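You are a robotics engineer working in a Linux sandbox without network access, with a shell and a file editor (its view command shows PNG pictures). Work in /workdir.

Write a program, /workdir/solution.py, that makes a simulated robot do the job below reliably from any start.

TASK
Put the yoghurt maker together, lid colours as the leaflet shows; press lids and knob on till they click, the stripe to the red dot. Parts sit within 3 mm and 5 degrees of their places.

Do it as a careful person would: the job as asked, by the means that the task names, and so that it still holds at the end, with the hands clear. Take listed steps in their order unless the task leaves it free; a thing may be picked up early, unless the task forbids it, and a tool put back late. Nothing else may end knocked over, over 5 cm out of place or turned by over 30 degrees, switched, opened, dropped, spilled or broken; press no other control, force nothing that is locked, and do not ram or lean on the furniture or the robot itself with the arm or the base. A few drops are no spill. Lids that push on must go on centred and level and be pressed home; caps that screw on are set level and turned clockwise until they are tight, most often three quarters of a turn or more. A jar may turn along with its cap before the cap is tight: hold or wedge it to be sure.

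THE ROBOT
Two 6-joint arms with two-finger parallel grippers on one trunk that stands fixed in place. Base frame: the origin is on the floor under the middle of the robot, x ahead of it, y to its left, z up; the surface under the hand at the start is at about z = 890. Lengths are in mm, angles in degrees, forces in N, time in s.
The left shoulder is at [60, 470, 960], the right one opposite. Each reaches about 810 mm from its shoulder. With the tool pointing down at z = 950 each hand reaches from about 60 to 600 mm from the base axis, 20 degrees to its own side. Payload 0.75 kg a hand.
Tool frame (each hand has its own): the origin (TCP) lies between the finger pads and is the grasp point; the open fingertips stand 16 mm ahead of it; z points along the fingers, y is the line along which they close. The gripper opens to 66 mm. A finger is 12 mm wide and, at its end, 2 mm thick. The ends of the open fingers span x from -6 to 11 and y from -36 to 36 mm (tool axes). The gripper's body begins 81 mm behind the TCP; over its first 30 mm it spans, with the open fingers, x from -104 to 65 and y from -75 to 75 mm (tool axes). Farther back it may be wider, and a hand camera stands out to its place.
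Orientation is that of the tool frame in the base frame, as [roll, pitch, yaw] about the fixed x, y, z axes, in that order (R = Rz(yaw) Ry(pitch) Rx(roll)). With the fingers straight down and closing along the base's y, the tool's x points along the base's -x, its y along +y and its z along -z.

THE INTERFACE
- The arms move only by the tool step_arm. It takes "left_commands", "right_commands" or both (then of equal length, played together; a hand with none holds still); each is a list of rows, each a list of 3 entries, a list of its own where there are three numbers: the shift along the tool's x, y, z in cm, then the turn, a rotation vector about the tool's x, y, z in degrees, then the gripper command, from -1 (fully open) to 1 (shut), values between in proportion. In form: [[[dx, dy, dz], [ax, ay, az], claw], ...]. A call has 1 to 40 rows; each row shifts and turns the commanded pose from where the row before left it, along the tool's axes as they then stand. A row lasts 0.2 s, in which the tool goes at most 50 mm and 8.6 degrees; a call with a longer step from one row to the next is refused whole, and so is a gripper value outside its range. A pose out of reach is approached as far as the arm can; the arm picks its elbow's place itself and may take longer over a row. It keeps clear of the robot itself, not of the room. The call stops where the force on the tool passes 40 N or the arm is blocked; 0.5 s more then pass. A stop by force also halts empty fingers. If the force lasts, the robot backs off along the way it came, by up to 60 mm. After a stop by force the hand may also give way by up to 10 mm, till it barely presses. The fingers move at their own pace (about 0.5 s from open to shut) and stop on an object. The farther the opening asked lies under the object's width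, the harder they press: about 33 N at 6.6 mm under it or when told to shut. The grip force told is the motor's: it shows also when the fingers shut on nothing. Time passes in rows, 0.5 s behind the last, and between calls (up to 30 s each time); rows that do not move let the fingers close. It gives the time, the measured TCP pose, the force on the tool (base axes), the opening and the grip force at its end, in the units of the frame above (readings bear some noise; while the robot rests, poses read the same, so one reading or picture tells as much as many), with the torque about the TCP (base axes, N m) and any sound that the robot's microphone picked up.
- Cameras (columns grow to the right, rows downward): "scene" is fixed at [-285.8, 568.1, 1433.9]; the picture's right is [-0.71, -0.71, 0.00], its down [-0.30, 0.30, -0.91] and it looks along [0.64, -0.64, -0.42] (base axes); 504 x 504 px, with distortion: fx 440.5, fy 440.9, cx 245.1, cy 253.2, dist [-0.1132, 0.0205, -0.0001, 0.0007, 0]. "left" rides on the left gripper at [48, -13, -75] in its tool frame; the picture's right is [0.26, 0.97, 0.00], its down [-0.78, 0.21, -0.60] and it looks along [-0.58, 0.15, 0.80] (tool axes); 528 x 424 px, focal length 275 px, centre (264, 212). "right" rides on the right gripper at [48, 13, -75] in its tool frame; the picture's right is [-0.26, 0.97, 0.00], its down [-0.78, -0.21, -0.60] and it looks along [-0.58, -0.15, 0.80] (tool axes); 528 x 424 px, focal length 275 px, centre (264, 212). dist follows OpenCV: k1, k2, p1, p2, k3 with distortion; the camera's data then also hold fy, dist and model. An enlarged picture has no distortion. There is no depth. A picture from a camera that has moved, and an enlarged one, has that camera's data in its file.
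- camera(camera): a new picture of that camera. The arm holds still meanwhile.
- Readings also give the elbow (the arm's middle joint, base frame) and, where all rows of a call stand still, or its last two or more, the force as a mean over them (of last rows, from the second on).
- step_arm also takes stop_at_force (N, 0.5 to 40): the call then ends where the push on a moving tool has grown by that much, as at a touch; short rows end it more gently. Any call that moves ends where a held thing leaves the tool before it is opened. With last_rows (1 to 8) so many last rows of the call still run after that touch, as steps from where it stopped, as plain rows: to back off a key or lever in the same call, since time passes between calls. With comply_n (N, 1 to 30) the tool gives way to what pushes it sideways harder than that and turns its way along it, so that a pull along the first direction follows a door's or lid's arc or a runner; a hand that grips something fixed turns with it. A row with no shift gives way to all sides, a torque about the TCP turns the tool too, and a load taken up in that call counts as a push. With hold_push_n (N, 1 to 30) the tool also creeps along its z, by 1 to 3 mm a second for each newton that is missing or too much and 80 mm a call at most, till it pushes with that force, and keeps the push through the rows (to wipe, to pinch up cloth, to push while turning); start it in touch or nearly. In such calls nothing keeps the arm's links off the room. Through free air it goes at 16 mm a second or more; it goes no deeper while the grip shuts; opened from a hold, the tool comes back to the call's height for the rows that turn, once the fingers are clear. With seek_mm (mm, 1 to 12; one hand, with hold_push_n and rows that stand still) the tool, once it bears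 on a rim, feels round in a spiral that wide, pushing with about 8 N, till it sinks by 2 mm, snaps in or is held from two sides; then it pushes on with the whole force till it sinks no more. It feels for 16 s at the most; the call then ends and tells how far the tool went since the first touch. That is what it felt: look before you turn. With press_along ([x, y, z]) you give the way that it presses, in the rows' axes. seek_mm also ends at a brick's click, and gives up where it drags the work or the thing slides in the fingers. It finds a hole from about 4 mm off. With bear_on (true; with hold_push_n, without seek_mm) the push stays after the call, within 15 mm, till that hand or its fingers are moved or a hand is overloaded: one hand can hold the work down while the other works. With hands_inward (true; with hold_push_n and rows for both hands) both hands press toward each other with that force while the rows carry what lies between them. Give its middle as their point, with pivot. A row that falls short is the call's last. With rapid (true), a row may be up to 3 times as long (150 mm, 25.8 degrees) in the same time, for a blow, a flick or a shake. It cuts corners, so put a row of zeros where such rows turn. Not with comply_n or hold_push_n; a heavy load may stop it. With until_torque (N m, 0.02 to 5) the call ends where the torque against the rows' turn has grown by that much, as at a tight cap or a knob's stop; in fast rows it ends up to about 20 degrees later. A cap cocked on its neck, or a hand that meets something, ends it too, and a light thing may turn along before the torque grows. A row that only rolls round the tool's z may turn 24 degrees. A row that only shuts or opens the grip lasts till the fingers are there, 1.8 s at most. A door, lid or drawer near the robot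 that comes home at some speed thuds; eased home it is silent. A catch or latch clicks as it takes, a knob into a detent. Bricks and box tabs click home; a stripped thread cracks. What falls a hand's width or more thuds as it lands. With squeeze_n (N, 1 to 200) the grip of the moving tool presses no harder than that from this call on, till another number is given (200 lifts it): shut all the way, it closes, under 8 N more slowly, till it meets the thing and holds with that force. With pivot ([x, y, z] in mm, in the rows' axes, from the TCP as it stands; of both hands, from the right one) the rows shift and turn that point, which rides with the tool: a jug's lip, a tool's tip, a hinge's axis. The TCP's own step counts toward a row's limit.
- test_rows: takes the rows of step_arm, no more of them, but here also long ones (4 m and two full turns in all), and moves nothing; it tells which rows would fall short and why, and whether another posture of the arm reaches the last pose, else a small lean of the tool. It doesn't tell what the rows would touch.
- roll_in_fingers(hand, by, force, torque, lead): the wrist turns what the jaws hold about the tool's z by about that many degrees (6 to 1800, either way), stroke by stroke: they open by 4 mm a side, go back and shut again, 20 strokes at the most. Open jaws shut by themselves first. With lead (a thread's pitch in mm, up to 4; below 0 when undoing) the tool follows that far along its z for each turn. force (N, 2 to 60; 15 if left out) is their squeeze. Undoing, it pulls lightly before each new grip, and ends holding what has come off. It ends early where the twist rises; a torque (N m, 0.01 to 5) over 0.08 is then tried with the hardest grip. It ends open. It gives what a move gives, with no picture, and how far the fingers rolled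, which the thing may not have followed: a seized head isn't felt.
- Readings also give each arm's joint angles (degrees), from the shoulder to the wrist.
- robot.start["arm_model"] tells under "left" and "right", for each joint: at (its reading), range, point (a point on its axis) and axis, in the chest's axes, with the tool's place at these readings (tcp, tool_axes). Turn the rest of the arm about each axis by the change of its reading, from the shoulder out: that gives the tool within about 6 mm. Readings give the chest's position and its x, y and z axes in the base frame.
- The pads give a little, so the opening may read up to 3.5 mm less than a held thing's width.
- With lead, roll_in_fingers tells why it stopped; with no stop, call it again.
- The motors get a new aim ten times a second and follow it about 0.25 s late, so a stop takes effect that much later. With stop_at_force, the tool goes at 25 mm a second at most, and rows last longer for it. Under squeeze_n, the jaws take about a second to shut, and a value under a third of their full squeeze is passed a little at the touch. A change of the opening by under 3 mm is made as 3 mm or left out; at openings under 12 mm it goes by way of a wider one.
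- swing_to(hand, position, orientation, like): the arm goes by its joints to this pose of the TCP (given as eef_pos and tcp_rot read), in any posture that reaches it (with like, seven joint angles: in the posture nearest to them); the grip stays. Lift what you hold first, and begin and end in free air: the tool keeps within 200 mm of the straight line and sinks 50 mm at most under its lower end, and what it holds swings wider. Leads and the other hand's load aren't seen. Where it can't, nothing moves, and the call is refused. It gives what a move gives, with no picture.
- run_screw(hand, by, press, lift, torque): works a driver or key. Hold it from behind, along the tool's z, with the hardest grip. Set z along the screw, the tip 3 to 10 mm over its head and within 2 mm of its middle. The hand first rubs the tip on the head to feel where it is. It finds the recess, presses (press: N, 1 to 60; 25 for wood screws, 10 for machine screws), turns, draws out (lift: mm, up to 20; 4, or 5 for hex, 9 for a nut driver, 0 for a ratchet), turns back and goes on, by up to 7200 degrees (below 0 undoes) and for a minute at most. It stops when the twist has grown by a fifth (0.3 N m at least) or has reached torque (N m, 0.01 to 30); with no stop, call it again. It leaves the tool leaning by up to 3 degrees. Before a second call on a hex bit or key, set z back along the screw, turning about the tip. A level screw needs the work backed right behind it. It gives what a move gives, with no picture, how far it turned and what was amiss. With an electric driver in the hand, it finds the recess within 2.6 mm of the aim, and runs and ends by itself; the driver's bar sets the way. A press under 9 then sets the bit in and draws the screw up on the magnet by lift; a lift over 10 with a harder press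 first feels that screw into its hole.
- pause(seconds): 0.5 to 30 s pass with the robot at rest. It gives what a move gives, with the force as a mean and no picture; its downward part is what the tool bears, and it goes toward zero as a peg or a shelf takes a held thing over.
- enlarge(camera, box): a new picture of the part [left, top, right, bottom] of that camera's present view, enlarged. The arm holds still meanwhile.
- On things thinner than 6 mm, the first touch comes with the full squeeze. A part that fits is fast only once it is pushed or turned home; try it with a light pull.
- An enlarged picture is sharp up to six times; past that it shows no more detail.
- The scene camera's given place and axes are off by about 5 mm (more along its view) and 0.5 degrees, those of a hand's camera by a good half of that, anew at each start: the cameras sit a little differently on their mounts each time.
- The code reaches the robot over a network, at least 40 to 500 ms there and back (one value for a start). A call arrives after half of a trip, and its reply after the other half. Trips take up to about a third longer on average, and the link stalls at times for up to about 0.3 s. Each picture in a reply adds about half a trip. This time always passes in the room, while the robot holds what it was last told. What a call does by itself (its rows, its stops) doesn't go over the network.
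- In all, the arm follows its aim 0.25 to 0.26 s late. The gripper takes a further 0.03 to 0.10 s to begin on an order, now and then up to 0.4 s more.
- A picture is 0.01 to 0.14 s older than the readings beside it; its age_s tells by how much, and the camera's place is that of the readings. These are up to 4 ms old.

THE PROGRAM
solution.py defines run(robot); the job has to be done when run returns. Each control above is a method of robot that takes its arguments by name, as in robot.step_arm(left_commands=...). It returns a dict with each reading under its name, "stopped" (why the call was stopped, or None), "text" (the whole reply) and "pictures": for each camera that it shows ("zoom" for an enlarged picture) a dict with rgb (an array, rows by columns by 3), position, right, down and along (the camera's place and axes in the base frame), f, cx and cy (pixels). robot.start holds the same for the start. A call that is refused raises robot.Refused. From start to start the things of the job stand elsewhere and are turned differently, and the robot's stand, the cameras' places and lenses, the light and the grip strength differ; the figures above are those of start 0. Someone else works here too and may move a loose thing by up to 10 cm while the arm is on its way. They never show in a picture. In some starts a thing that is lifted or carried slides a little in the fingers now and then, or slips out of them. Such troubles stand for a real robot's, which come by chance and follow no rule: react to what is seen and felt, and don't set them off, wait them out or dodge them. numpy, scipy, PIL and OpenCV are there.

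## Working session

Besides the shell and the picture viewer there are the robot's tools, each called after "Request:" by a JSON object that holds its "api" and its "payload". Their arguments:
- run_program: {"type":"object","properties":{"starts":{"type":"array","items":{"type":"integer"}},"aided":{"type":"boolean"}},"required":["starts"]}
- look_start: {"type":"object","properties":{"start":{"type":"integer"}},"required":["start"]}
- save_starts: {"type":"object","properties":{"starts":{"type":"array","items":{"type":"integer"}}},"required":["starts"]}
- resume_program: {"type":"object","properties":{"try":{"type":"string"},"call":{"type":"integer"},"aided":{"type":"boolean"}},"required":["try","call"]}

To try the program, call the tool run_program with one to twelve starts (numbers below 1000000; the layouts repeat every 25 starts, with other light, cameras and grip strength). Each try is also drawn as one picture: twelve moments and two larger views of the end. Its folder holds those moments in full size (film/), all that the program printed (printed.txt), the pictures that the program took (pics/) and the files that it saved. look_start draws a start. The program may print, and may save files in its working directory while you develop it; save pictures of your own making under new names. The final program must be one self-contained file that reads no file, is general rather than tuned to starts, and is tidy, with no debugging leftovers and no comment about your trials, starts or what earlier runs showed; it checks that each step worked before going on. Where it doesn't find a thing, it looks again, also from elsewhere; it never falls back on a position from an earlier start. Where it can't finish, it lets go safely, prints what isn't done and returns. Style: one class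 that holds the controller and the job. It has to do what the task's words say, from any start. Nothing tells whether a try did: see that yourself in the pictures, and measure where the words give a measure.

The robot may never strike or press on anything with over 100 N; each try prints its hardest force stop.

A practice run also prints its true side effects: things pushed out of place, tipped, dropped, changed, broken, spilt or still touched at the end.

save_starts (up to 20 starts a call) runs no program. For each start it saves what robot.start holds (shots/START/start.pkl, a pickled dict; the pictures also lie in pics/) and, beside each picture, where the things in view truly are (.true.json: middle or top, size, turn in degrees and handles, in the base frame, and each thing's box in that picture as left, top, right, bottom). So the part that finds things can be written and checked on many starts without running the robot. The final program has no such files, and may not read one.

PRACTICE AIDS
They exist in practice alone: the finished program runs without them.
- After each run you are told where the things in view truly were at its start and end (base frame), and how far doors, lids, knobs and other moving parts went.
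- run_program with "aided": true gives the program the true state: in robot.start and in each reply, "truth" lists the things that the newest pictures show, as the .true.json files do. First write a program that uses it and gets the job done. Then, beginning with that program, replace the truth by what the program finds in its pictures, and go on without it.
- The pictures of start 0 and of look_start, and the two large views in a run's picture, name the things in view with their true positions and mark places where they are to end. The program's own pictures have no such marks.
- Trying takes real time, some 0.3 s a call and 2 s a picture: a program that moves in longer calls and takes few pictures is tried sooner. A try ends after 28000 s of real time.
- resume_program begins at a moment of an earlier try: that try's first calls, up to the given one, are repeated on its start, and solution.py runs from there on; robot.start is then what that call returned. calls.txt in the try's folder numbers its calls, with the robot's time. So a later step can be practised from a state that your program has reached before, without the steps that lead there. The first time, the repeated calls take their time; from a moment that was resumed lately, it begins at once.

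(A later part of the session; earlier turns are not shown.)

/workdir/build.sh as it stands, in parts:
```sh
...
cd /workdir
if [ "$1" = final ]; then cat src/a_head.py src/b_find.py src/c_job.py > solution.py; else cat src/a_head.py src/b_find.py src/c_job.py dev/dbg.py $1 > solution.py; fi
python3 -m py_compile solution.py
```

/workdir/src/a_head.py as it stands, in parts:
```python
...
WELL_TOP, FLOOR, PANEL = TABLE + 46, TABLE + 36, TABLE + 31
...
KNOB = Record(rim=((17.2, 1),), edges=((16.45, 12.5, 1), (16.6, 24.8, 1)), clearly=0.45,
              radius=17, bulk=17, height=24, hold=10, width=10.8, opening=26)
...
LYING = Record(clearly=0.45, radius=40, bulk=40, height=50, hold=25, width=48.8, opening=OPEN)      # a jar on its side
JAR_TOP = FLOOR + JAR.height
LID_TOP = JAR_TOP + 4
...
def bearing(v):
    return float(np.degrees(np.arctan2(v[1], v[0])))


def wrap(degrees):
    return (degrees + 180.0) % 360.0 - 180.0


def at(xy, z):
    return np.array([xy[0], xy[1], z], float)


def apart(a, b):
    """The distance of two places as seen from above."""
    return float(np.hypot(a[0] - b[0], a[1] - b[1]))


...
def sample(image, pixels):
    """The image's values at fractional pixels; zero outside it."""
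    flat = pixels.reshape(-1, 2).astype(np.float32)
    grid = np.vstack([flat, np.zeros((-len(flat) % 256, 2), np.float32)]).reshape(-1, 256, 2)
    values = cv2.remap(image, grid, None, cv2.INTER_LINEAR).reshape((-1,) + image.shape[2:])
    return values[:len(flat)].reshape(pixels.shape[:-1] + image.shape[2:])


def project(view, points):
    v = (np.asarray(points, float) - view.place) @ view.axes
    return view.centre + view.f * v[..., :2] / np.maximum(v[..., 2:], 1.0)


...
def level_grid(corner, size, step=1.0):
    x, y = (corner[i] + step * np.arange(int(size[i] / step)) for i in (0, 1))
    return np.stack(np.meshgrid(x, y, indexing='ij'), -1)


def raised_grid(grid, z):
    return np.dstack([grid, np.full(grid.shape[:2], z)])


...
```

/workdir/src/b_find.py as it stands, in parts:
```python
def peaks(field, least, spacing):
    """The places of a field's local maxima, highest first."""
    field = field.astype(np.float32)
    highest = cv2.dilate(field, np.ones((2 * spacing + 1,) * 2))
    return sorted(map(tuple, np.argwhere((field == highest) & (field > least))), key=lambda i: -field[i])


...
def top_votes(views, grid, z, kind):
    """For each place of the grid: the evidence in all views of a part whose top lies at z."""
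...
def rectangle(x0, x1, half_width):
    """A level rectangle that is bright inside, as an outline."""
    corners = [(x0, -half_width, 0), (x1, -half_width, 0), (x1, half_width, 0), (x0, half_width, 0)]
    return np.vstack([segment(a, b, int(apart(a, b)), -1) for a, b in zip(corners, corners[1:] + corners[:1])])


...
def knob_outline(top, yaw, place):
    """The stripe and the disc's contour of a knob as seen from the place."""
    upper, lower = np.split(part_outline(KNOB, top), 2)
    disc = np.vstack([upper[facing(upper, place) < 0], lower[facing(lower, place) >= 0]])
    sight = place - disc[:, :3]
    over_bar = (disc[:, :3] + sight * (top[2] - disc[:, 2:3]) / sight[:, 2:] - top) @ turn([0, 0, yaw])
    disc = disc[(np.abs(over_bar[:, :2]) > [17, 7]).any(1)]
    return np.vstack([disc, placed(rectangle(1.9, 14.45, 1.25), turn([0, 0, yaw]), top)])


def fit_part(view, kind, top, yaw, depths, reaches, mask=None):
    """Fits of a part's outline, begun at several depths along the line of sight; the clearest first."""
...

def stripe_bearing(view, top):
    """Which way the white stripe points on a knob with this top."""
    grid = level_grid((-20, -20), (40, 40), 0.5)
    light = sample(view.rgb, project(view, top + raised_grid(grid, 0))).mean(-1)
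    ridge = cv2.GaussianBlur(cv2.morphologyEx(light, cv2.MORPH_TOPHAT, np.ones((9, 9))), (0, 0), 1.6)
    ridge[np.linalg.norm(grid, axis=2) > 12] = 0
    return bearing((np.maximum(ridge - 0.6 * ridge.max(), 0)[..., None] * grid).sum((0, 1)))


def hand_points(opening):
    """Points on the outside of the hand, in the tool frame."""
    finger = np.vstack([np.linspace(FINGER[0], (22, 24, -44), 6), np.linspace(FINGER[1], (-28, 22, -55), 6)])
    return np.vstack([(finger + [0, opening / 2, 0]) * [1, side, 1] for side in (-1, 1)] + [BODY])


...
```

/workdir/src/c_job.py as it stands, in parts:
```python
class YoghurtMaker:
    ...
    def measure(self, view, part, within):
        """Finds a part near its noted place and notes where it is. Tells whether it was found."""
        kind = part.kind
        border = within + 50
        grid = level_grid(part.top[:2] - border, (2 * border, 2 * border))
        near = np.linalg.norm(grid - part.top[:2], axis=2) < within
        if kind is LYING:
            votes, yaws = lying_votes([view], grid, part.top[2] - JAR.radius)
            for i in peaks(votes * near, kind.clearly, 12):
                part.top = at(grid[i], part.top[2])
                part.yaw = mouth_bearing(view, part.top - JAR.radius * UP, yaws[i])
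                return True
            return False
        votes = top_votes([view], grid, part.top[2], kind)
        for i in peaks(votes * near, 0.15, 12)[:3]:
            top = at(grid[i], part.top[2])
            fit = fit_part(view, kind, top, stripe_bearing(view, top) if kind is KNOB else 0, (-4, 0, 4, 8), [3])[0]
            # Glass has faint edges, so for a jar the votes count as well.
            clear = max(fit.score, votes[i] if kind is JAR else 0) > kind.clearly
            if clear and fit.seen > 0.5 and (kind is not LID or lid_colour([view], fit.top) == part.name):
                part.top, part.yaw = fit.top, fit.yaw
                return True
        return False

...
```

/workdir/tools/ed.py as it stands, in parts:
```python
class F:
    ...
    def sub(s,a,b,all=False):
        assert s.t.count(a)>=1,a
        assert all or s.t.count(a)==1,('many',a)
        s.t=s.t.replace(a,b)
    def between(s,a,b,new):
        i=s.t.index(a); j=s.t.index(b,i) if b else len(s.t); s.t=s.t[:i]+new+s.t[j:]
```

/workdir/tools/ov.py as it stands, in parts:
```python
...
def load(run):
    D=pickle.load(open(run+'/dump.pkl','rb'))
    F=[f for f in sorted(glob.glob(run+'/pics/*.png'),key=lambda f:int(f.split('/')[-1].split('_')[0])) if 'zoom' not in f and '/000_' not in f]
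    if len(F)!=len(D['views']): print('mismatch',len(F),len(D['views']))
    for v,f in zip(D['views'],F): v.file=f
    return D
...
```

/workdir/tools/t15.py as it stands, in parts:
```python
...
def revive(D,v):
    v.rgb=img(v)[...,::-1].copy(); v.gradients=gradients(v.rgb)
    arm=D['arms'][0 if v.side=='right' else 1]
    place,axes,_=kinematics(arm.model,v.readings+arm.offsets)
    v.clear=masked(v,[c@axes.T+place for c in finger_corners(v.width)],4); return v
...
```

Request:
{"api": "run_program", "payload": {"starts": [0,8,13,14,15,16], "aided": true}}

```text
start 0: the program ran to its end; ended at 1079 s after 561 calls; force stops 0; side effects: none; picture: runs/032_start0/film.png
truly, at the start (base frame, mm): yoghurt maker base middle [533.0, -65.0, 913.0], turned -89.0 degrees; yoghurt jar middle [625.0, -265.0, 928.0], turned -90.0 degrees; yoghurt jar middle [625.0, -350.0, 928.0], turned -90.0 degrees; yoghurt jar middle [637.0, -437.0, 928.0], turned -36.0 degrees; yoghurt jar middle [545.0, -265.0, 928.0], turned -90.0 degrees; yoghurt jar middle [545.0, -350.0, 928.0], turned -90.0 degrees; yoghurt jar middle [544.0, -460.0, 928.0], turned -179.0 degrees; yoghurt jar middle [465.0, -265.0, 928.0], turned -90.0 degrees; yoghurt maker cover middle [552.0, 242.0, 948.0], turned -85.0 degrees; red jar lid middle [374.0, 316.0, 900.0], turned -85.0 degrees; orange jar lid middle [385.0, -265.0, 900.0], turned -90.0 degrees; yellow jar lid middle [391.0, 136.0, 900.0], turned -85.0 degrees; green jar lid middle [366.0, -426.0, 900.0], turned 35.0 degrees; blue jar lid middle [468.0, -461.0, 900.0], turned 67.0 degrees; purple jar lid middle [392.0, 218.0, 900.0], turned -113.0 degrees; black jar lid middle [385.0, -350.0, 900.0], turned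 -90.0 degrees
truly, at the end (base frame, mm): yoghurt maker base middle [450.0, -58.0, 913.0], turned -88.0 degrees; yoghurt jar middle [419.0, -95.0, 960.0], turned -63.0 degrees; yoghurt jar middle [416.0, -24.0, 960.0], turned -51.0 degrees; yoghurt jar middle [483.0, -129.0, 960.0], turned 0.0 degrees; yoghurt jar middle [544.0, -90.0, 960.0], turned -74.0 degrees; yoghurt jar middle [476.0, 15.0, 960.0], turned -56.0 degrees; yoghurt jar middle [540.0, -19.0, 960.0], turned -137.0 degrees; yoghurt jar middle [480.0, -57.0, 960.0], turned -64.0 degrees; yoghurt maker cover middle [480.0, -57.0, 981.0], turned -111.0 degrees; red jar lid middle [419.0, -95.0, 991.0], turned -112.0 degrees; orange jar lid middle [483.0, -129.0, 991.0], turned -84.0 degrees; yellow jar lid middle [544.0, -90.0, 991.0], turned -108.0 degrees; green jar lid middle [540.0, -19.0, 991.0], turned 45.0 degrees; blue jar lid middle [476.0, 15.0, 991.0], turned 84.0 degrees; purple jar lid middle [416.0, -24.0, 991.0], turned -134.0 degrees; black jar lid middle [480.0, -57.0, 991.0], turned -66.0 degrees
the red lid: the part is not where it was seen
The yoghurt maker is put together.

start 8: the program ran to its end; ended at 1023 s after 597 calls; force stops 0; side effects: none; picture: runs/032_start8/film.png
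truly, at the start (base frame, mm): yoghurt maker base middle [491.0, -56.0, 913.0], turned -96.0 degrees; yoghurt jar middle [625.0, -265.0, 928.0], turned -90.0 degrees; yoghurt jar middle [625.0, -350.0, 928.0], turned -90.0 degrees; yoghurt jar middle [761.0, -458.0, 924.0], turned -74.0 degrees; yoghurt jar middle [545.0, -265.0, 928.0], turned -90.0 degrees; yoghurt jar middle [545.0, -350.0, 928.0], turned -90.0 degrees; yoghurt jar middle [545.0, -435.0, 928.0], turned -90.0 degrees; yoghurt jar middle [465.0, -265.0, 928.0], turned -90.0 degrees; yoghurt maker cover middle [555.0, 230.0, 948.0], turned -90.0 degrees; red jar lid middle [385.0, 320.0, 900.0], turned -90.0 degrees; orange jar lid middle [385.0, -265.0, 900.0], turned -90.0 degrees; yellow jar lid middle [385.0, 140.0, 900.0], turned -90.0 degrees; green jar lid middle [385.0, -435.0, 900.0], turned -90.0 degrees; blue jar lid middle [465.0, -435.0, 900.0], turned -90.0 degrees; purple jar lid middle [395.0, 215.0, 900.0], turned -103.0 degrees; black jar lid middle [385.0, -350.0, 900.0], turned -90.0 degrees
truly, at the end (base frame, mm): yoghurt maker base middle [457.0, -59.0, 913.0], turned -95.0 degrees; yoghurt jar middle [481.0, -133.0, 960.0], turned -70.0 degrees; yoghurt jar middle [427.0, -21.0, 960.0], turned -51.0 degrees; yoghurt jar middle [421.0, -92.0, 960.0], turned -29.0 degrees; yoghurt jar middle [546.0, -102.0, 960.0], turned -76.0 degrees; yoghurt jar middle [493.0, 11.0, 960.0], turned -56.0 degrees; yoghurt jar middle [552.0, -31.0, 960.0], turned -53.0 degrees; yoghurt jar middle [486.0, -61.0, 960.0], turned -73.0 degrees; yoghurt maker cover middle [487.0, -62.0, 981.0], turned -115.0 degrees; red jar lid middle [421.0, -92.0, 991.0], turned -114.0 degrees; orange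 jar lid middle [481.0, -133.0, 991.0], turned -85.0 degrees; yellow jar lid middle [546.0, -102.0, 991.0], turned -149.0 degrees; green jar lid middle [552.0, -31.0, 991.0], turned -81.0 degrees; blue jar lid middle [493.0, 11.0, 991.0], turned -76.0 degrees; purple jar lid middle [427.0, -21.0, 991.0], turned -123.0 degrees; black jar lid middle [486.0, -61.0, 991.0], turned -78.0 degrees
The yoghurt maker is put together.

start 13: the program ran to its end; ended at 948 s after 531 calls; force stops 0; side effects: none; picture: runs/032_start13/film.png
truly, at the start (base frame, mm): yoghurt maker base middle [505.0, -16.0, 913.0], turned -87.0 degrees; yoghurt jar middle [625.0, -215.0, 928.0], turned -90.0 degrees; yoghurt jar middle [641.0, -296.0, 928.0], turned -63.0 degrees; yoghurt jar middle [637.0, -395.0, 928.0], turned -104.0 degrees; yoghurt jar middle [545.0, -215.0, 928.0], turned -90.0 degrees; yoghurt jar middle [545.0, -300.0, 928.0], turned -90.0 degrees; yoghurt jar middle [545.0, -385.0, 928.0], turned -90.0 degrees; yoghurt jar middle [465.0, -215.0, 928.0], turned -90.0 degrees; yoghurt maker cover middle [528.0, 308.0, 948.0], turned 5.0 degrees; red jar lid middle [351.0, 358.0, 900.0], turned -134.0 degrees; orange jar lid middle [385.0, -215.0, 900.0], turned -90.0 degrees; yellow jar lid middle [383.0, 189.0, 900.0], turned -86.0 degrees; green jar lid middle [374.0, -401.0, 900.0], turned 8.0 degrees; blue jar lid middle [465.0, -385.0, 900.0], turned -90.0 degrees; purple jar lid middle [377.0, 279.0, 900.0], turned -86.0 degrees; black jar lid middle [385.0, -300.0, 900.0], turned -90.0 degrees
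truly, at the end (base frame, mm): yoghurt maker base middle [421.0, -40.0, 913.0], turned -86.0 degrees; yoghurt jar middle [391.0, -78.0, 960.0], turned -65.0 degrees; yoghurt jar middle [456.0, -108.0, 960.0], turned -37.0 degrees; yoghurt jar middle [385.0, -6.0, 960.0], turned -57.0 degrees; yoghurt jar middle [515.0, -68.0, 960.0], turned -75.0 degrees; yoghurt jar middle [445.0, 35.0, 960.0], turned -56.0 degrees; yoghurt jar middle [510.0, 4.0, 960.0], turned -54.0 degrees; yoghurt jar middle [451.0, -38.0, 960.0], turned -75.0 degrees; yoghurt maker cover middle [451.0, -39.0, 981.0], turned -29.0 degrees; red jar lid middle [391.0, -78.0, 991.0], turned -159.0 degrees; orange jar lid middle [456.0, -108.0, 991.0], turned -81.0 degrees; yellow jar lid middle [515.0, -68.0, 991.0], turned -122.0 degrees; green jar lid middle [510.0, 4.0, 991.0], turned 21.0 degrees; blue jar lid middle [445.0, 35.0, 991.0], turned -71.0 degrees; purple jar lid middle [385.0, -6.0, 991.0], turned -107.0 degrees; black jar lid middle [451.0, -38.0, 991.0], turned -75.0 degrees
The yoghurt maker is put together.

start 14: the program ran to its end; ended at 1217 s after 597 calls; force stops 0; side effects: none; picture: runs/032_start14/film.png
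truly, at the start (base frame, mm): yoghurt maker base middle [495.0, -20.0, 913.0], turned -91.0 degrees; yoghurt jar middle [625.0, -215.0, 928.0], turned -90.0 degrees; yoghurt jar middle [625.0, -300.0, 928.0], turned -90.0 degrees; yoghurt jar middle [732.0, -397.0, 924.0], turned -38.0 degrees; yoghurt jar middle [545.0, -215.0, 928.0], turned -90.0 degrees; yoghurt jar middle [543.0, -315.0, 928.0], turned -177.0 degrees; yoghurt jar middle [545.0, -385.0, 928.0], turned -90.0 degrees; yoghurt jar middle [465.0, -215.0, 928.0], turned -90.0 degrees; yoghurt maker cover middle [558.0, 263.0, 948.0], turned -90.0 degrees; red jar lid middle [392.0, 365.0, 900.0], turned -162.0 degrees; orange jar lid middle [385.0, -215.0, 900.0], turned -90.0 degrees; yellow jar lid middle [388.0, 173.0, 900.0], turned -90.0 degrees; green jar lid middle [385.0, -385.0, 900.0], turned -90.0 degrees; blue jar lid middle [465.0, -385.0, 900.0], turned -90.0 degrees; purple jar lid middle [388.0, 263.0, 900.0], turned -90.0 degrees; black jar lid middle [385.0, -300.0, 900.0], turned -90.0 degrees
truly, at the end (base frame, mm): yoghurt maker base middle [436.0, -45.0, 913.0], turned -88.0 degrees; yoghurt jar middle [470.0, -115.0, 960.0], turned -73.0 degrees; yoghurt jar middle [402.0, -10.0, 960.0], turned -54.0 degrees; yoghurt jar middle [406.0, -82.0, 960.0], turned 3.0 degrees; yoghurt jar middle [531.0, -77.0, 960.0], turned -74.0 degrees; yoghurt jar middle [463.0, 29.0, 960.0], turned -143.0 degrees; yoghurt jar middle [527.0, -5.0, 960.0], turned -56.0 degrees; yoghurt jar middle [467.0, -44.0, 960.0], turned -75.0 degrees; yoghurt maker cover middle [467.0, -44.0, 981.0], turned -120.0 degrees; red jar lid middle [406.0, -82.0, 991.0], turned 174.0 degrees; orange jar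 lid middle [470.0, -115.0, 991.0], turned -83.0 degrees; yellow jar lid middle [531.0, -77.0, 991.0], turned -117.0 degrees; green jar lid middle [527.0, -5.0, 991.0], turned -79.0 degrees; blue jar lid middle [463.0, 29.0, 991.0], turned -72.0 degrees; purple jar lid middle [402.0, -10.0, 991.0], turned -111.0 degrees; black jar lid middle [467.0, -44.0, 991.0], turned -76.0 degrees
the knob: the part is not where it was seen
the knob: the part is not where it was seen
the knob: the part is not where it was seen
the knob: no knob is in sight
The yoghurt maker is put together.

start 15: the program ran to its end; ended at 1226 s after 602 calls; force stops 0; side effects: none; picture: runs/032_start15/film.png
truly, at the start (base frame, mm): yoghurt maker base middle [522.0, -22.0, 913.0], turned -87.0 degrees; yoghurt jar middle [625.0, -215.0, 928.0], turned -90.0 degrees; yoghurt jar middle [625.0, -300.0, 928.0], turned -90.0 degrees; yoghurt jar middle [735.0, -391.0, 924.0], turned 18.0 degrees; yoghurt jar middle [545.0, -215.0, 928.0], turned -90.0 degrees; yoghurt jar middle [545.0, -300.0, 928.0], turned -90.0 degrees; yoghurt jar middle [545.0, -385.0, 928.0], turned -90.0 degrees; yoghurt jar middle [465.0, -215.0, 928.0], turned -90.0 degrees; yoghurt maker cover middle [537.0, 285.0, 948.0], turned -89.0 degrees; red jar lid middle [369.0, 364.0, 900.0], turned -126.0 degrees; orange jar lid middle [385.0, -215.0, 900.0], turned -90.0 degrees; yellow jar lid middle [369.0, 191.0, 900.0], turned -89.0 degrees; green jar lid middle [385.0, -385.0, 900.0], turned -90.0 degrees; blue jar lid middle [465.0, -385.0, 900.0], turned -90.0 degrees; purple jar lid middle [367.0, 281.0, 900.0], turned -89.0 degrees; black jar lid middle [385.0, -300.0, 900.0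], turned -90.0 degrees
truly, at the end (base frame, mm): yoghurt maker base middle [433.0, -44.0, 913.0], turned -86.0 degrees; yoghurt jar middle [468.0, -113.0, 960.0], turned -68.0 degrees; yoghurt jar middle [397.0, -10.0, 960.0], turned -53.0 degrees; yoghurt jar middle [402.0, -83.0, 960.0], turned 60.0 degrees; yoghurt jar middle [528.0, -73.0, 960.0], turned -77.0 degrees; yoghurt jar middle [458.0, 30.0, 960.0], turned -55.0 degrees; yoghurt jar middle [522.0, -1.0, 960.0], turned -57.0 degrees; yoghurt maker cover middle [464.0, -43.0, 981.0], turned -118.0 degrees; red jar lid middle [402.0, -83.0, 991.0], turned -151.0 degrees; orange jar lid middle [468.0, -113.0, 991.0], turned -82.0 degrees; yellow jar lid middle [528.0, -73.0, 991.0], turned -125.0 degrees; green jar lid middle [522.0, -1.0, 991.0], turned -78.0 degrees; blue jar lid middle [458.0, 30.0, 991.0], turned -70.0 degrees; purple jar lid middle [397.0, -10.0, 991.0], turned -102.0 degrees; black jar lid middle [463.0, -43.0, 991.0], turned -76.0 degrees; timer knob middle [321.0, -53.0, 932.0], turned -86.0 degrees
The yoghurt maker is put together.

start 16: the program ran to its end; ended at 1162 s after 600 calls; force stops 0; side effects: none; picture: runs/032_start16/film.png
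truly, at the start (base frame, mm): yoghurt maker base middle [562.0, -61.0, 913.0], turned -89.0 degrees; yoghurt jar middle [675.0, -265.0, 928.0], turned -90.0 degrees; yoghurt jar middle [675.0, -350.0, 928.0], turned -90.0 degrees; yoghurt jar middle [774.0, -470.0, 924.0], turned -156.0 degrees; yoghurt jar middle [611.0, -266.0, 928.0], turned -90.0 degrees; yoghurt jar middle [595.0, -350.0, 928.0], turned -90.0 degrees; yoghurt jar middle [595.0, -435.0, 928.0], turned -90.0 degrees; yoghurt jar middle [532.0, -265.0, 928.0], turned 159.0 degrees; yoghurt maker cover middle [588.0, 218.0, 948.0], turned -90.0 degrees; red jar lid middle [412.0, 295.0, 900.0], turned 163.0 degrees; orange jar lid middle [435.0, -265.0, 900.0], turned -90.0 degrees; yellow jar lid middle [419.0, 127.0, 900.0], turned -90.0 degrees; green jar lid middle [435.0, -435.0, 900.0], turned -90.0 degrees; blue jar lid middle [515.0, -435.0, 900.0], turned -90.0 degrees; purple jar lid middle [418.0, 217.0, 900.0], turned -90.0 degrees; black jar lid middle [435.0, -350.0, 900.0], turned -90.0 degrees
truly, at the end (base frame, mm): yoghurt maker base middle [446.0, -55.0, 913.0], turned -87.0 degrees; yoghurt jar middle [480.0, -125.0, 960.0], turned -69.0 degrees; yoghurt jar middle [413.0, -20.0, 960.0], turned -50.0 degrees; yoghurt jar middle [416.0, -92.0, 960.0], turned -110.0 degrees; yoghurt jar middle [540.0, -86.0, 960.0], turned -71.0 degrees; yoghurt jar middle [473.0, 18.0, 960.0], turned -53.0 degrees; yoghurt jar middle [537.0, -15.0, 960.0], turned -50.0 degrees; yoghurt jar middle [477.0, -53.0, 960.0], turned 176.0 degrees; yoghurt maker cover middle [478.0, -54.0, 981.0], turned -116.0 degrees; red jar lid middle [416.0, -92.0, 991.0], turned 139.0 degrees; orange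 jar lid middle [480.0, -125.0, 991.0], turned -83.0 degrees; yellow jar lid middle [540.0, -86.0, 991.0], turned -125.0 degrees; green jar lid middle [537.0, -15.0, 991.0], turned -79.0 degrees; blue jar lid middle [473.0, 18.0, 991.0], turned -73.0 degrees; purple jar lid middle [413.0, -20.0, 991.0], turned -120.0 degrees; black jar lid middle [477.0, -53.0, 991.0], turned -78.0 degrees
the purple lid: the part is not where it was seen
The yoghurt maker is put together.
```

```bash
cd /workdir && grep -n "== the knob" runs/032_start14/log.txt; awk '/== the knob/,/== the cover/' runs/032_start14/log.txt | sed -E 's/array//g; s/ +/ /g' | cut -c1-330 | head -50; grep -h "survey right" runs/032_start14/log.txt | cut -c1-400 | head -3
```

```text
347:[459 915] == the knob
[459 915] == the knob
[462 921] measure knob True [ 478.43 -324.83 913.6 ] d [ 1.43 3.17 -4.4 ] 0.69 0.69 0.70 0.74 
[467 943] measure knob False [ 478.43 -324.83 913.6 ] d [0. 0. 0.] 0.26 0.20 0.21 0.21 
[467 943] !! SETBACK RuntimeError: the part is not where it was seen
[482 979] survey right {'knob': [(475, -328, 0.64)], 'jar': []}
[485 989] measure knob False [ 475. -328. 918.] d [0. 0. 0.] 0.38 0.40 0.41 0.38 
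[485 989] !! SETBACK RuntimeError: the part is not where it was seen
[498 1010] survey right {'knob': [(466, -309, 0.56)], 'jar': []}
[501 1020] measure knob False [ 466. -309. 918.] d [0. 0. 0.] 0.37 0.30 0.26 0.25 
[501 1020] !! SETBACK RuntimeError: the part is not where it was seen
[514 1040] survey right {'knob': [], 'jar': []}
[514 1040] !! SETBACK RuntimeError: no knob is in sight
[526 1064] survey right {'knob': [(476, -329, 0.77)], 'jar': []}
[529 1074] measure knob True [ 478.9 -324.67 912.6 ] d [ 2.9 4.33 -5.4 ] 0.68 0.65 0.69 0.70 
[534 1096] measure knob True [ 479.26 -328.45 919.42] d [ 0.36 -3.78 6.82] 0.63 0.38 0.35 0.31 
[536 1098] measure knob True [ 479.12 -327.54 919.49] d [-0.14 0.91 0.06] 0.72 0.73 0.73 0.72 
[539 1103] hover [ 479.12 -327.54 909.49] calls 2 miss [-0.17 -0.04] h 23.5 tilt 0 
[540 1106] lower right none calls 1 above -0.6 miss [0.59 0.18] F [-10.9, -3.2, 0.0]
[541 1108] grip 11.1 moved [-0.22 0.19 -0.02]
[546 1122] load [2.33 0.37 4.46] d [0.1 0.37 3.11] at [ 350.75 -81.5 1039.23] 0.80 0.56 0.82 0.82 0.68 0.68 0.73 0.73 0.75 0.76 0.73 0.73 
[546 1122] base (([473.11, -47.53, 939.18]), 3.0, ([-0., 0.])) 0.83 ('TRUE', ([465.98, -43.95]), 2.0)
[550 1129] hover [331.31 -55.03 932.18] calls 3 miss [-0.28 0.33] h 8.4 tilt 0 
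[551 1129] drift [0.14 2.01 0. ]
[553 1132] hover [331.45 -53.02 932.18] calls 2 miss [ 0.17 -0.21] h 10.4 tilt 0 
[554 1132] load [2.16 0.53 4.7 ] d [-0.17 0.16 0.25] at [331.84 -52.79 966.57] 0.80 0.63 0.79 0.67 0.77 0.78 0.75 0.75 0.74 0.73 0.55 0.55 
[556 1136] lower right knob calls 2 above 1.0 miss [0.47 0.87] F [-6.5, -8.8, 0.8]
[560 1143] hover [331.45 -53.02 932.18] calls 3 miss [-0.44 -0.01] h 8.5 tilt 0 
[561 1143] load [2.23 0.53 4.57] d [ 0.06 -0. -0.13] at [331.19 -53.14 964.84] 0.80 0.65 0.80 0.67 0.79 0.79 0.78 0.78 0.75 0.75 0.57 0.57 
[563 1147] lower right knob calls 2 above -0.0 miss [0.25 0.97] F [-7.0, -10.1, -0.4]
[565 1150] hover [331.45 -53.02 932.18] calls 1 miss [ 0.04 -0.12] h 12.0 tilt 0 
[566 1150] load [2.27 0.67 4.54] d [ 0.05 0.14 -0.03] at [331.53 -53.06 968.31] 0.80 0.63 0.80 0.68 0.79 0.79 0.77 0.77 0.76 0.75 0.56 0.56 
[568 1155] lower right knob calls 2 above 1.1 miss [0.06 0.37] F [-4.3, -6.7, 0.9]
[568 1155] land knob True calls 17
[569 1157] TEXT step_arm ['heard: snap']
[569 1157] press moved [-0.62 0.89 -6.08] F [-6.0, -6.6, 12.5] True
[570 1158] press moved [-0.72 0.79 -5.98] F [-10.3, -13.5, -8.6] True
[570 1158] release foot [330.72 -51.95 924.28]
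[574 1164] base (([472.75, -45.82, 939.72]), 3.0, ([-0., 0.])) 0.67 ('TRUE', ([465.98, -43.95]), 2.0)
[574 1164] measure knob True [333.34 -53.82 944.16] d [ 2.37 -1.98 -4.12] 0.79 0.80 0.81 0.81 
[574 1164] spot [-139.64 -0.6 ] 1.3869925816795994
[574 1164] == the cover
[65 129] survey right {'blue': [(469, -395, 0.87)], 'orange': [(389, -225, 0.83)], 'green': [(389, -395, 0.83)], 'black': [(389, -310, 0.79)], 'knob': [(477, -328, 0.72)], 'jar': [(547, -324, 0.56), (549, -395, 0.55), (470, -224, 0.55), (550, -224, 0.53), (729, -406, 0.52), (626, -225, 0.47), (630, -308, 0.4)]}
[482 979] survey right {'knob': [(475, -328, 0.64)], 'jar': []}
[498 1010] survey right {'knob': [(466, -309, 0.56)], 'jar': []}
```

View /workdir/runs/032_start14/film.png

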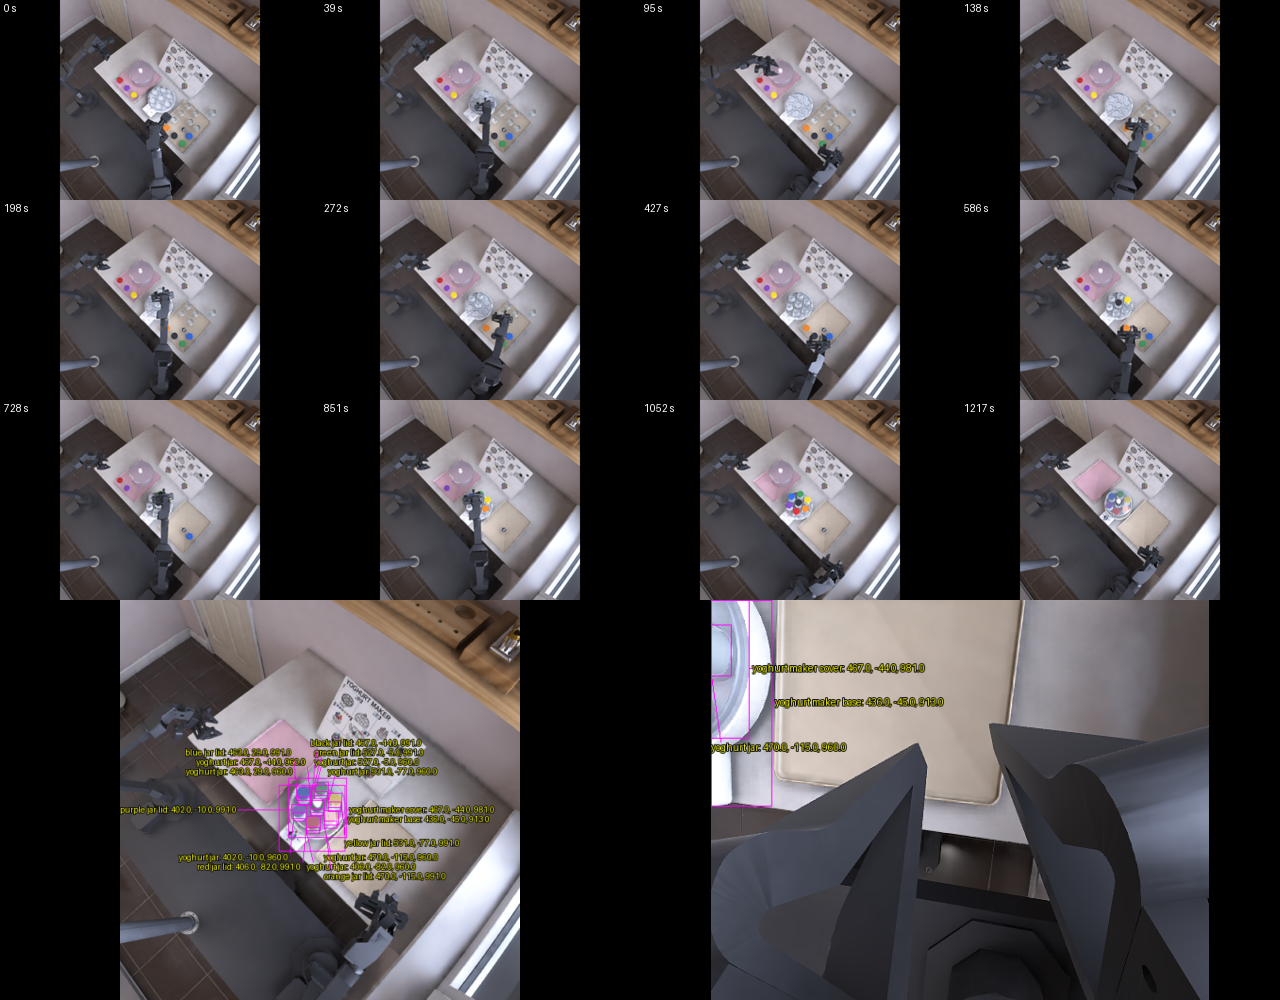

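```bash
cd /workdir && cat tools/ov3.py | head -40; python3 tools/ov3.py 032_start14:462,467,485,501,529,534
```

```text
import sys; sys.path.insert(0,'/workdir/tools')
from ov import *
# ov3.py RUN:call,call ... [raw] : plain size overlays, three in a row
ims=[]
for a in sys.argv[1:]:
    if ':' not in a: continue
    run,calls=a.split(':'); D=load('/workdir/runs/'+run)
    for c in calls.split(','):
        v=[v for v in D['views'] if v.call==int(c)][0]; im=img(v)
        cols=[(0,0,255),(0,255,0),(255,0,0),(0,255,255),(255,0,255),(255,255,0)]
        if 'raw' not in sys.argv:
            for i,(p,s,pl,ax) in enumerate(v.fits):
                for q in project(Record(**{**vars(v),'place':pl,'axes':ax}),p): cv2.circle(im,tuple(q.round().astype(int)),0 if len(p)>100 else 1,cols[i%6],-1)
        cv2.putText(im,run[-3:]+':'+c,(30,20),0,0.6,(0,0,255),2); ims.append(im)
mont(ims,'/workdir/view/a.png',min(3,len(ims)),1)
```

View /workdir/view/a.png

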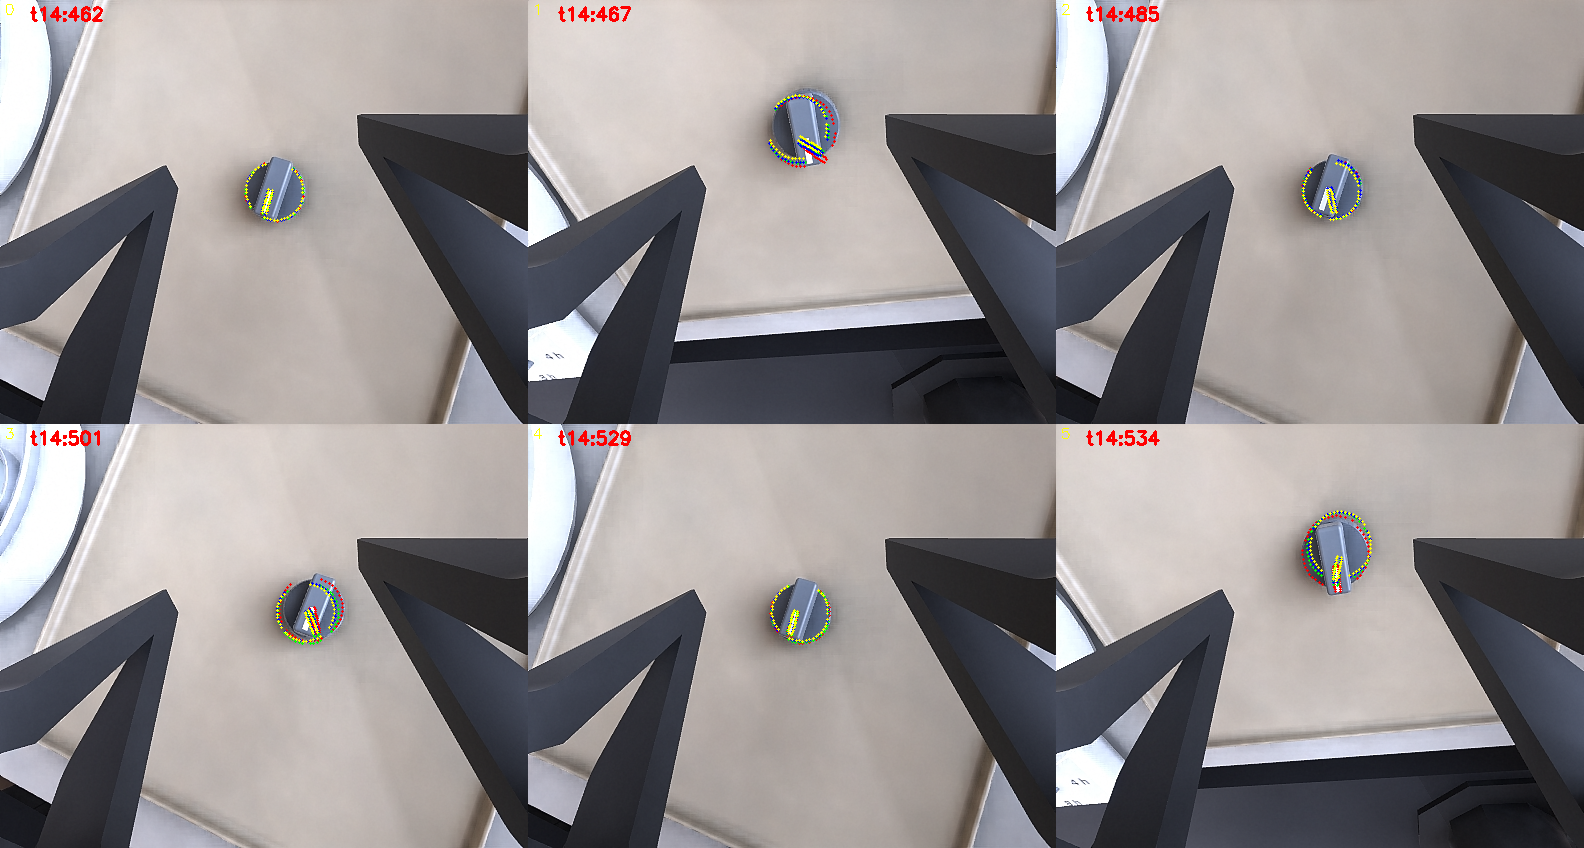

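```bash
cd /workdir && cat tools/t15.py | head -50; cat tools/ov.py | head -30; grep -l "measure knob" runs/*/log.txt | wc -l; ls runs/032_start14/pics | head -5
```

```text
import sys; sys.path.insert(0,'/workdir/tools')
from ov import *
import time
def revive(D,v):
    v.rgb=img(v)[...,::-1].copy(); v.gradients=gradients(v.rgb)
    arm=D['arms'][0 if v.side=='right' else 1]
    place,axes,_=kinematics(arm.model,v.readings+arm.offsets)
    v.clear=masked(v,[c@axes.T+place for c in finger_corners(v.width)],4); return v
if __name__=='__main__':
  ims=[]
  for r,groups,c,m in (('027_start9',((187,197),(330,341),(343,354),(356,366)),(539,-259,919),158),('026_start0',((212,222),(286,296),(300,313),(322,334)),(633,-451,919),-83)):
    D=load('/workdir/runs/'+r)
    for a,b in groups:
        V=[revive(D,v) for v in D['views'] if a<=v.call<=b][-6:]
        grid=level_grid((295,-680),(620,800)); t=time.time()
        votes,yaws=lying_votes(V,grid,919)
        votes*=np.linalg.norm(grid-D['arms'][0].base.centre[:2],axis=2)>130
        print(r,len(V),'%.1fs'%(time.time()-t),[(*grid[i].astype(int).tolist(),round(float(votes[i]),2),int(yaws[i])) for i in peaks(votes,0.15,22)[:8]])
        for v in []:
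            if apart(v.place,c)<150:
                out=[]
                for y in (m,m+180):
                    f=fit_part(v,LYING,np.array(c)+25*UP,y,(0,),(3,8))[0]; out.append('%.2f/%.2f %s %.0f'%(f.score,f.seen,f.top.round(),f.yaw))
                print('   ',v.call,out)
import sys,pickle,glob,numpy as np,cv2
sys.path.insert(0,'/workdir/tools')
from mont import mont
exec(open('/workdir/src/a_head.py').read()+open('/workdir/src/b_find.py').read())
def load(run):
    D=pickle.load(open(run+'/dump.pkl','rb'))
    F=[f for f in sorted(glob.glob(run+'/pics/*.png'),key=lambda f:int(f.split('/')[-1].split('_')[0])) if 'zoom' not in f and '/000_' not in f]
    if len(F)!=len(D['views']): print('mismatch',len(F),len(D['views']))
    for v,f in zip(D['views'],F): v.file=f
    return D
def img(v): return cv2.imread(v.file)
def overlay(v,which=None,S=2,crop=None,draw=True):
    im=cv2.resize(img(v),None,fx=S,fy=S,interpolation=cv2.INTER_CUBIC)
    cols=[(0,0,255),(0,255,0),(255,0,0),(0,255,255),(255,0,255),(255,255,0)]
    for i,(p,s,pl,ax) in enumerate(v.fits):
        if not draw or which is not None and i not in which: continue
        w=Record(**{**vars(v),'place':pl,'axes':ax})
        for q in project(w,p): cv2.circle(im,tuple(((q+0.5)*S-0.5).round().astype(int)),0 if S<3 else 1,cols[i%6],-1)
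    if crop: im=im[crop[1]*S:crop[3]*S,crop[0]*S:crop[2]*S]
    cv2.putText(im,str(v.call),(30,30),0,0.7,(0,0,255),2)
    return im
if __name__=='__main__':
    D=load(sys.argv[1]); calls=[int(a) for a in sys.argv[2:] if a.isdigit()]
    ims=[overlay(v,draw='raw' not in sys.argv) for v in D['views'] if v.call in calls]
    mont(ims,'/workdir/view/a.png',min(2,len(ims)),0.75 if len(ims)>2 else 1)
25
000_left.json
000_left.png
000_right.json
000_right.png
000_scene.json
```

```bash
cd /workdir && cat > /tmp/e1.py <<'EOF'
import sys; sys.path.insert(0,'/workdir/tools')
from ed import *
with F('src/b_find.py') as f:
    f.between('def stripe_bearing(view, top):','def hand_points(opening):','''def stripe_of(view, top):
    """The top and yaw of a knob that is seen about there, from its white stripe."""
    grid = level_grid((-20, -20), (40, 40), 0.5)
    light = sample(view.rgb, project(view, top + raised_grid(grid, 0))).mean(-1)
    ridge = cv2.GaussianBlur(cv2.morphologyEx(light, cv2.MORPH_TOPHAT, np.ones((9, 9))), (0, 0), 1.6)
    brightest = (ridge * (np.linalg.norm(grid, axis=2) < 12)).argmax()
    _, patches = cv2.connectedComponents((ridge >= 0.6 * ridge.flat[brightest]).astype(np.uint8))
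    stripe = grid[patches == patches.flat[brightest]]
    middle = stripe.mean(0)
    along = np.linalg.svd(stripe - middle, full_matrices=False)[2][0]
    along *= np.copysign(1, along @ middle)
    return top + at(middle - np.mean(STRIPE) * along, 0), bearing(along)


''')
    f.sub('rectangle(1.9, 14.45, 1.25)','rectangle(*STRIPE, 1.25)')
with F('src/a_head.py') as f:
    f.sub("JAR_TOP = FLOOR","STRIPE = (1.9, 14.45)               # from where to where the knob's stripe runs\nJAR_TOP = FLOOR")
with F('src/c_job.py') as f:
    f.sub('''            top = at(grid[i], part.top[2])
            fit = fit_part(view, kind, top, stripe_bearing(view, top) if kind is KNOB else 0, (-4, 0, 4, 8), [3])[0]
''','''            top = at(grid[i], part.top[2])
            fit = fit_part(view, kind, *(stripe_of(view, top) if kind is KNOB else (top, 0)), (-4, 0, 4, 8), [3])[0]
''')
EOF
cat tools/ed.py; python3 /tmp/e1.py; grep -n -A14 "def stripe_of" src/b_find.py | tail -4; grep -n "def hand_points" src/b_find.py
cat > /tmp/kn.py <<'EOF'
import sys,re,glob; sys.path.insert(0,'/workdir/tools')
from t15 import *
def stripe_bearing(view, top):
    grid = level_grid((-20, -20), (40, 40), 0.5)
    light = sample(view.rgb, project(view, top + raised_grid(grid, 0))).mean(-1)
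    ridge = cv2.GaussianBlur(cv2.morphologyEx(light, cv2.MORPH_TOPHAT, np.ones((9, 9))), (0, 0), 1.6)
    ridge[np.linalg.norm(grid, axis=2) > 12] = 0
    return bearing((np.maximum(ridge - 0.6 * ridge.max(), 0)[..., None] * grid).sum((0, 1)))
def meas(view,top,new):
    border=95; grid=level_grid(top[:2]-border,(2*border,2*border)); near=np.linalg.norm(grid-top[:2],axis=2)<45
    votes=top_votes([view],grid,top[2],KNOB); best=None
    for i in peaks(votes*near,0.15,12)[:3]:
        t=at(grid[i],top[2])
        fit=fit_part(view,KNOB,*(stripe_of(view,t) if new else (t,stripe_bearing(view,t))),(-4,0,4,8),[3])[0]
        if fit.score>0.45: return fit
        best=best or fit
    return best
tot=np.zeros(3)
for log in sorted(glob.glob('/workdir/runs/0[23]*/log.txt')):
    run=log.rsplit('/',1)[0]
    L=[l for l in open(log) if 'measure knob' in l]
    if not L or int(run.split('/')[-1][:3])<22: continue
    try: D=load(run)
    except Exception as e: print(run,e); continue
    out=[]
    for l in L:
        c=int(l[1:].split()[0]); m=re.search(r'\[ *([-\d.]+) +([-\d.]+) +([-\d.]+) *\]',l[l.index('knob'):])
        top=np.array(list(map(float,m.groups())))
        v=revive(D,[v for v in D['views'] if v.call==c][0])
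        r=[[],[]]
        for dz in (-5,0,5):
            for new in (0,1):
                f=meas(v,top+[0,0,dz],new); r[new].append(f)
        tot+=[3,sum(f is not None and f.score>0.45 for f in r[0]),sum(f is not None and f.score>0.45 for f in r[1])]
        out.append('%d %.2f>%.2f(%.0f,%.1f)'%(c,*(min(f.score if f else 0 for f in x) for x in r),max(abs(wrap(f.yaw-max(r[0]+r[1],key=lambda f:f.score if f else 0).yaw)) if f else 999 for f in r[1]),max(apart(f.top,top) if f else 99 for f in r[1])))
    print(run.split('/')[-1],*out)
print(tot)
EOF
python3 /tmp/kn.py
```

```text
class F:
    def __init__(s,p): s.p='/workdir/'+p; s.t=open(s.p).read()
    def __enter__(s): return s
    def __exit__(s,e,*a):
        if e is None: open(s.p,'w').write(s.t)
    def sub(s,a,b,all=False):
        assert s.t.count(a)>=1,a
        assert all or s.t.count(a)==1,('many',a)
        s.t=s.t.replace(a,b)
    def between(s,a,b,new):
        i=s.t.index(a); j=s.t.index(b,i) if b else len(s.t); s.t=s.t[:i]+new+s.t[j:]
212-    return top + at(middle - np.mean(STRIPE) * along, 0), bearing(along)
213-
214-
215-def hand_points(opening):
215:def hand_points(opening):
026_start1 601 0.79>0.80(0,0.1) 605 0.78>0.77(1,0.2) 607 0.75>0.77(0,0.3) 626 0.84>0.84(0,0.1)
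026_start2 504 0.72>0.76(0,0.2) 508 0.66>0.65(1,0.7) 510 0.39>0.66(2,0.5) 546 0.81>0.81(0,0.2)
026_start3 509 0.74>0.75(1,0.3) 513 0.68>0.68(0,0.5) 515 0.69>0.68(1,0.3) 559 0.74>0.75(0,0.1) 563 0.68>0.68(1,0.7) 565 0.69>0.69(0,0.3) 607 0.75>0.76(0,0.2) 611 0.68>0.67(1,0.6) 613 0.70>0.70(0,0.4) 641 0.75>0.76(0,0.1) 645 0.69>0.68(1,0.7) 647 0.70>0.70(1,0.3) 686 0.75>0.76(0,0.2) 690 0.68>0.68(0,0.5) 692 0.71>0.70(1,0.3) 738 0.75>0.76(1,0.1) 742 0.71>0.69(1,0.6) 744 0.71>0.70(1,0.4) 775 0.78>0.78(0,0.3)
026_start4 584 0.79>0.80(0,0.1) 589 0.75>0.77(0,0.3) 591 0.76>0.75(0,0.3) 658 0.86>0.86(0,0.2)
026_start5 568 0.81>0.81(0,0.1) 572 0.70>0.74(0,0.3) 574 0.52>0.76(0,0.2) 608 0.81>0.81(1,0.7)
027_start10 582 0.79>0.80(0,0.1) 586 0.70>0.74(0,0.2) 588 0.71>0.71(1,0.3) 622 0.81>0.81(0,0.2)
027_start11 532 0.76>0.77(0,0.3) 536 0.70>0.72(0,0.2) 538 0.38>0.72(0,0.2) 571 0.80>0.79(0,0.3)
027_start6 555 0.77>0.77(1,0.3) 559 0.70>0.71(0,0.3) 561 0.73>0.73(0,0.2) 591 0.83>0.83(0,0.2)
027_start8 686 0.74>0.75(0,0.1) 688 0.65>0.65(1,1.4) 705 0.74>0.74(0,0.2) 707 0.45>0.63(1,0.7) 723 0.75>0.76(0,0.2) 725 0.70>0.68(1,0.4) 727 0.21>0.38(1,5.9) 1060 0.74>0.73(1,0.4) 1062 0.43>0.33(1,11.1) 1078 0.73>0.74(0,0.1) 1080 0.61>0.64(2,0.4) 1096 0.75>0.76(0,0.1) 1098 0.64>0.64(1,0.5) 1114 0.73>0.72(1,0.3) 1116 0.45>0.62(1,0.4) 1132 0.71>0.72(0,0.2) 1134 0.66>0.66(1,0.7)
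028_start12 467 0.78>0.78(0,0.2) 471 0.73>0.74(0,0.4) 473 0.73>0.74(0,0.5) 501 0.85>0.85(0,0.1)
028_start7 510 0.79>0.80(0,0.2) 514 0.68>0.68(0,0.3) 516 0.39>0.66(0,1.0) 554 0.83>0.83(1,0.4)
032_start0 503 0.77>0.77(2,0.2) 508 0.71>0.73(0,0.2) 510 0.61>0.73(0,0.1) 536 0.84>0.84(0,0.3)
032_start13 477 0.74>0.74(1,0.3) 479 0.71>0.71(0,0.3) 481 0.70>0.71(0,0.3) 506 0.79>0.79(1,0.6)
032_start14 462 0.70>0.79(0,0.3) 467 0.24>0.69(1,3.0) 485 0.41>0.80(0,4.6) 501 0.30>0.75(0,21.1) 529 0.23>0.76(0,0.2) 534 0.72>0.70(2,2.2) 536 0.67>0.68(0,0.1) 574 0.80>0.81(0,0.2)
032_start15 522 0.75>0.77(0,0.1) 527 0.63>0.72(0,0.7) 529 0.31>0.76(0,0.2) 571 0.83>0.83(0,0.2)
032_start16 502 0.79>0.80(0,0.3) 506 0.72>0.73(0,0.3) 508 0.74>0.74(0,0.1) 572 0.84>0.84(0,0.3)
032_start8 530 0.71>0.74(0,0.2) 534 0.65>0.65(1,0.5) 536 0.17>0.39(1,6.1) 566 0.78>0.79(0,1.8)
[300. 282. 297.]
```

```bash
cd /workdir && sed -i "s/(-4,0,4,8),\[3\]/range(-8,13,4),[3]/" /tmp/kn.py && python3 /tmp/kn.py | grep -E "start8|^\["; python3 tools/ov3.py 027_start8:727,1062 032_start8:536
```

```text
027_start8 686 0.74>0.75(0,0.1) 688 0.65>0.65(1,1.3) 705 0.74>0.74(0,0.2) 707 0.57>0.65(1,0.4) 723 0.75>0.76(0,0.2) 725 0.70>0.69(1,0.4) 727 0.21>0.42(0,5.4) 1060 0.74>0.73(1,0.4) 1062 0.43>0.33(1,11.1) 1078 0.73>0.74(0,0.2) 1080 0.61>0.64(2,0.4) 1096 0.75>0.76(0,0.2) 1098 0.65>0.64(0,0.5) 1114 0.73>0.73(1,0.3) 1116 0.54>0.63(1,0.4) 1132 0.71>0.72(0,0.2) 1134 0.66>0.66(1,0.7)
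032_start8 530 0.71>0.74(0,0.2) 534 0.65>0.66(1,0.5) 536 0.17>0.43(1,5.4) 566 0.78>0.79(0,1.8)
[300. 284. 297.]
```

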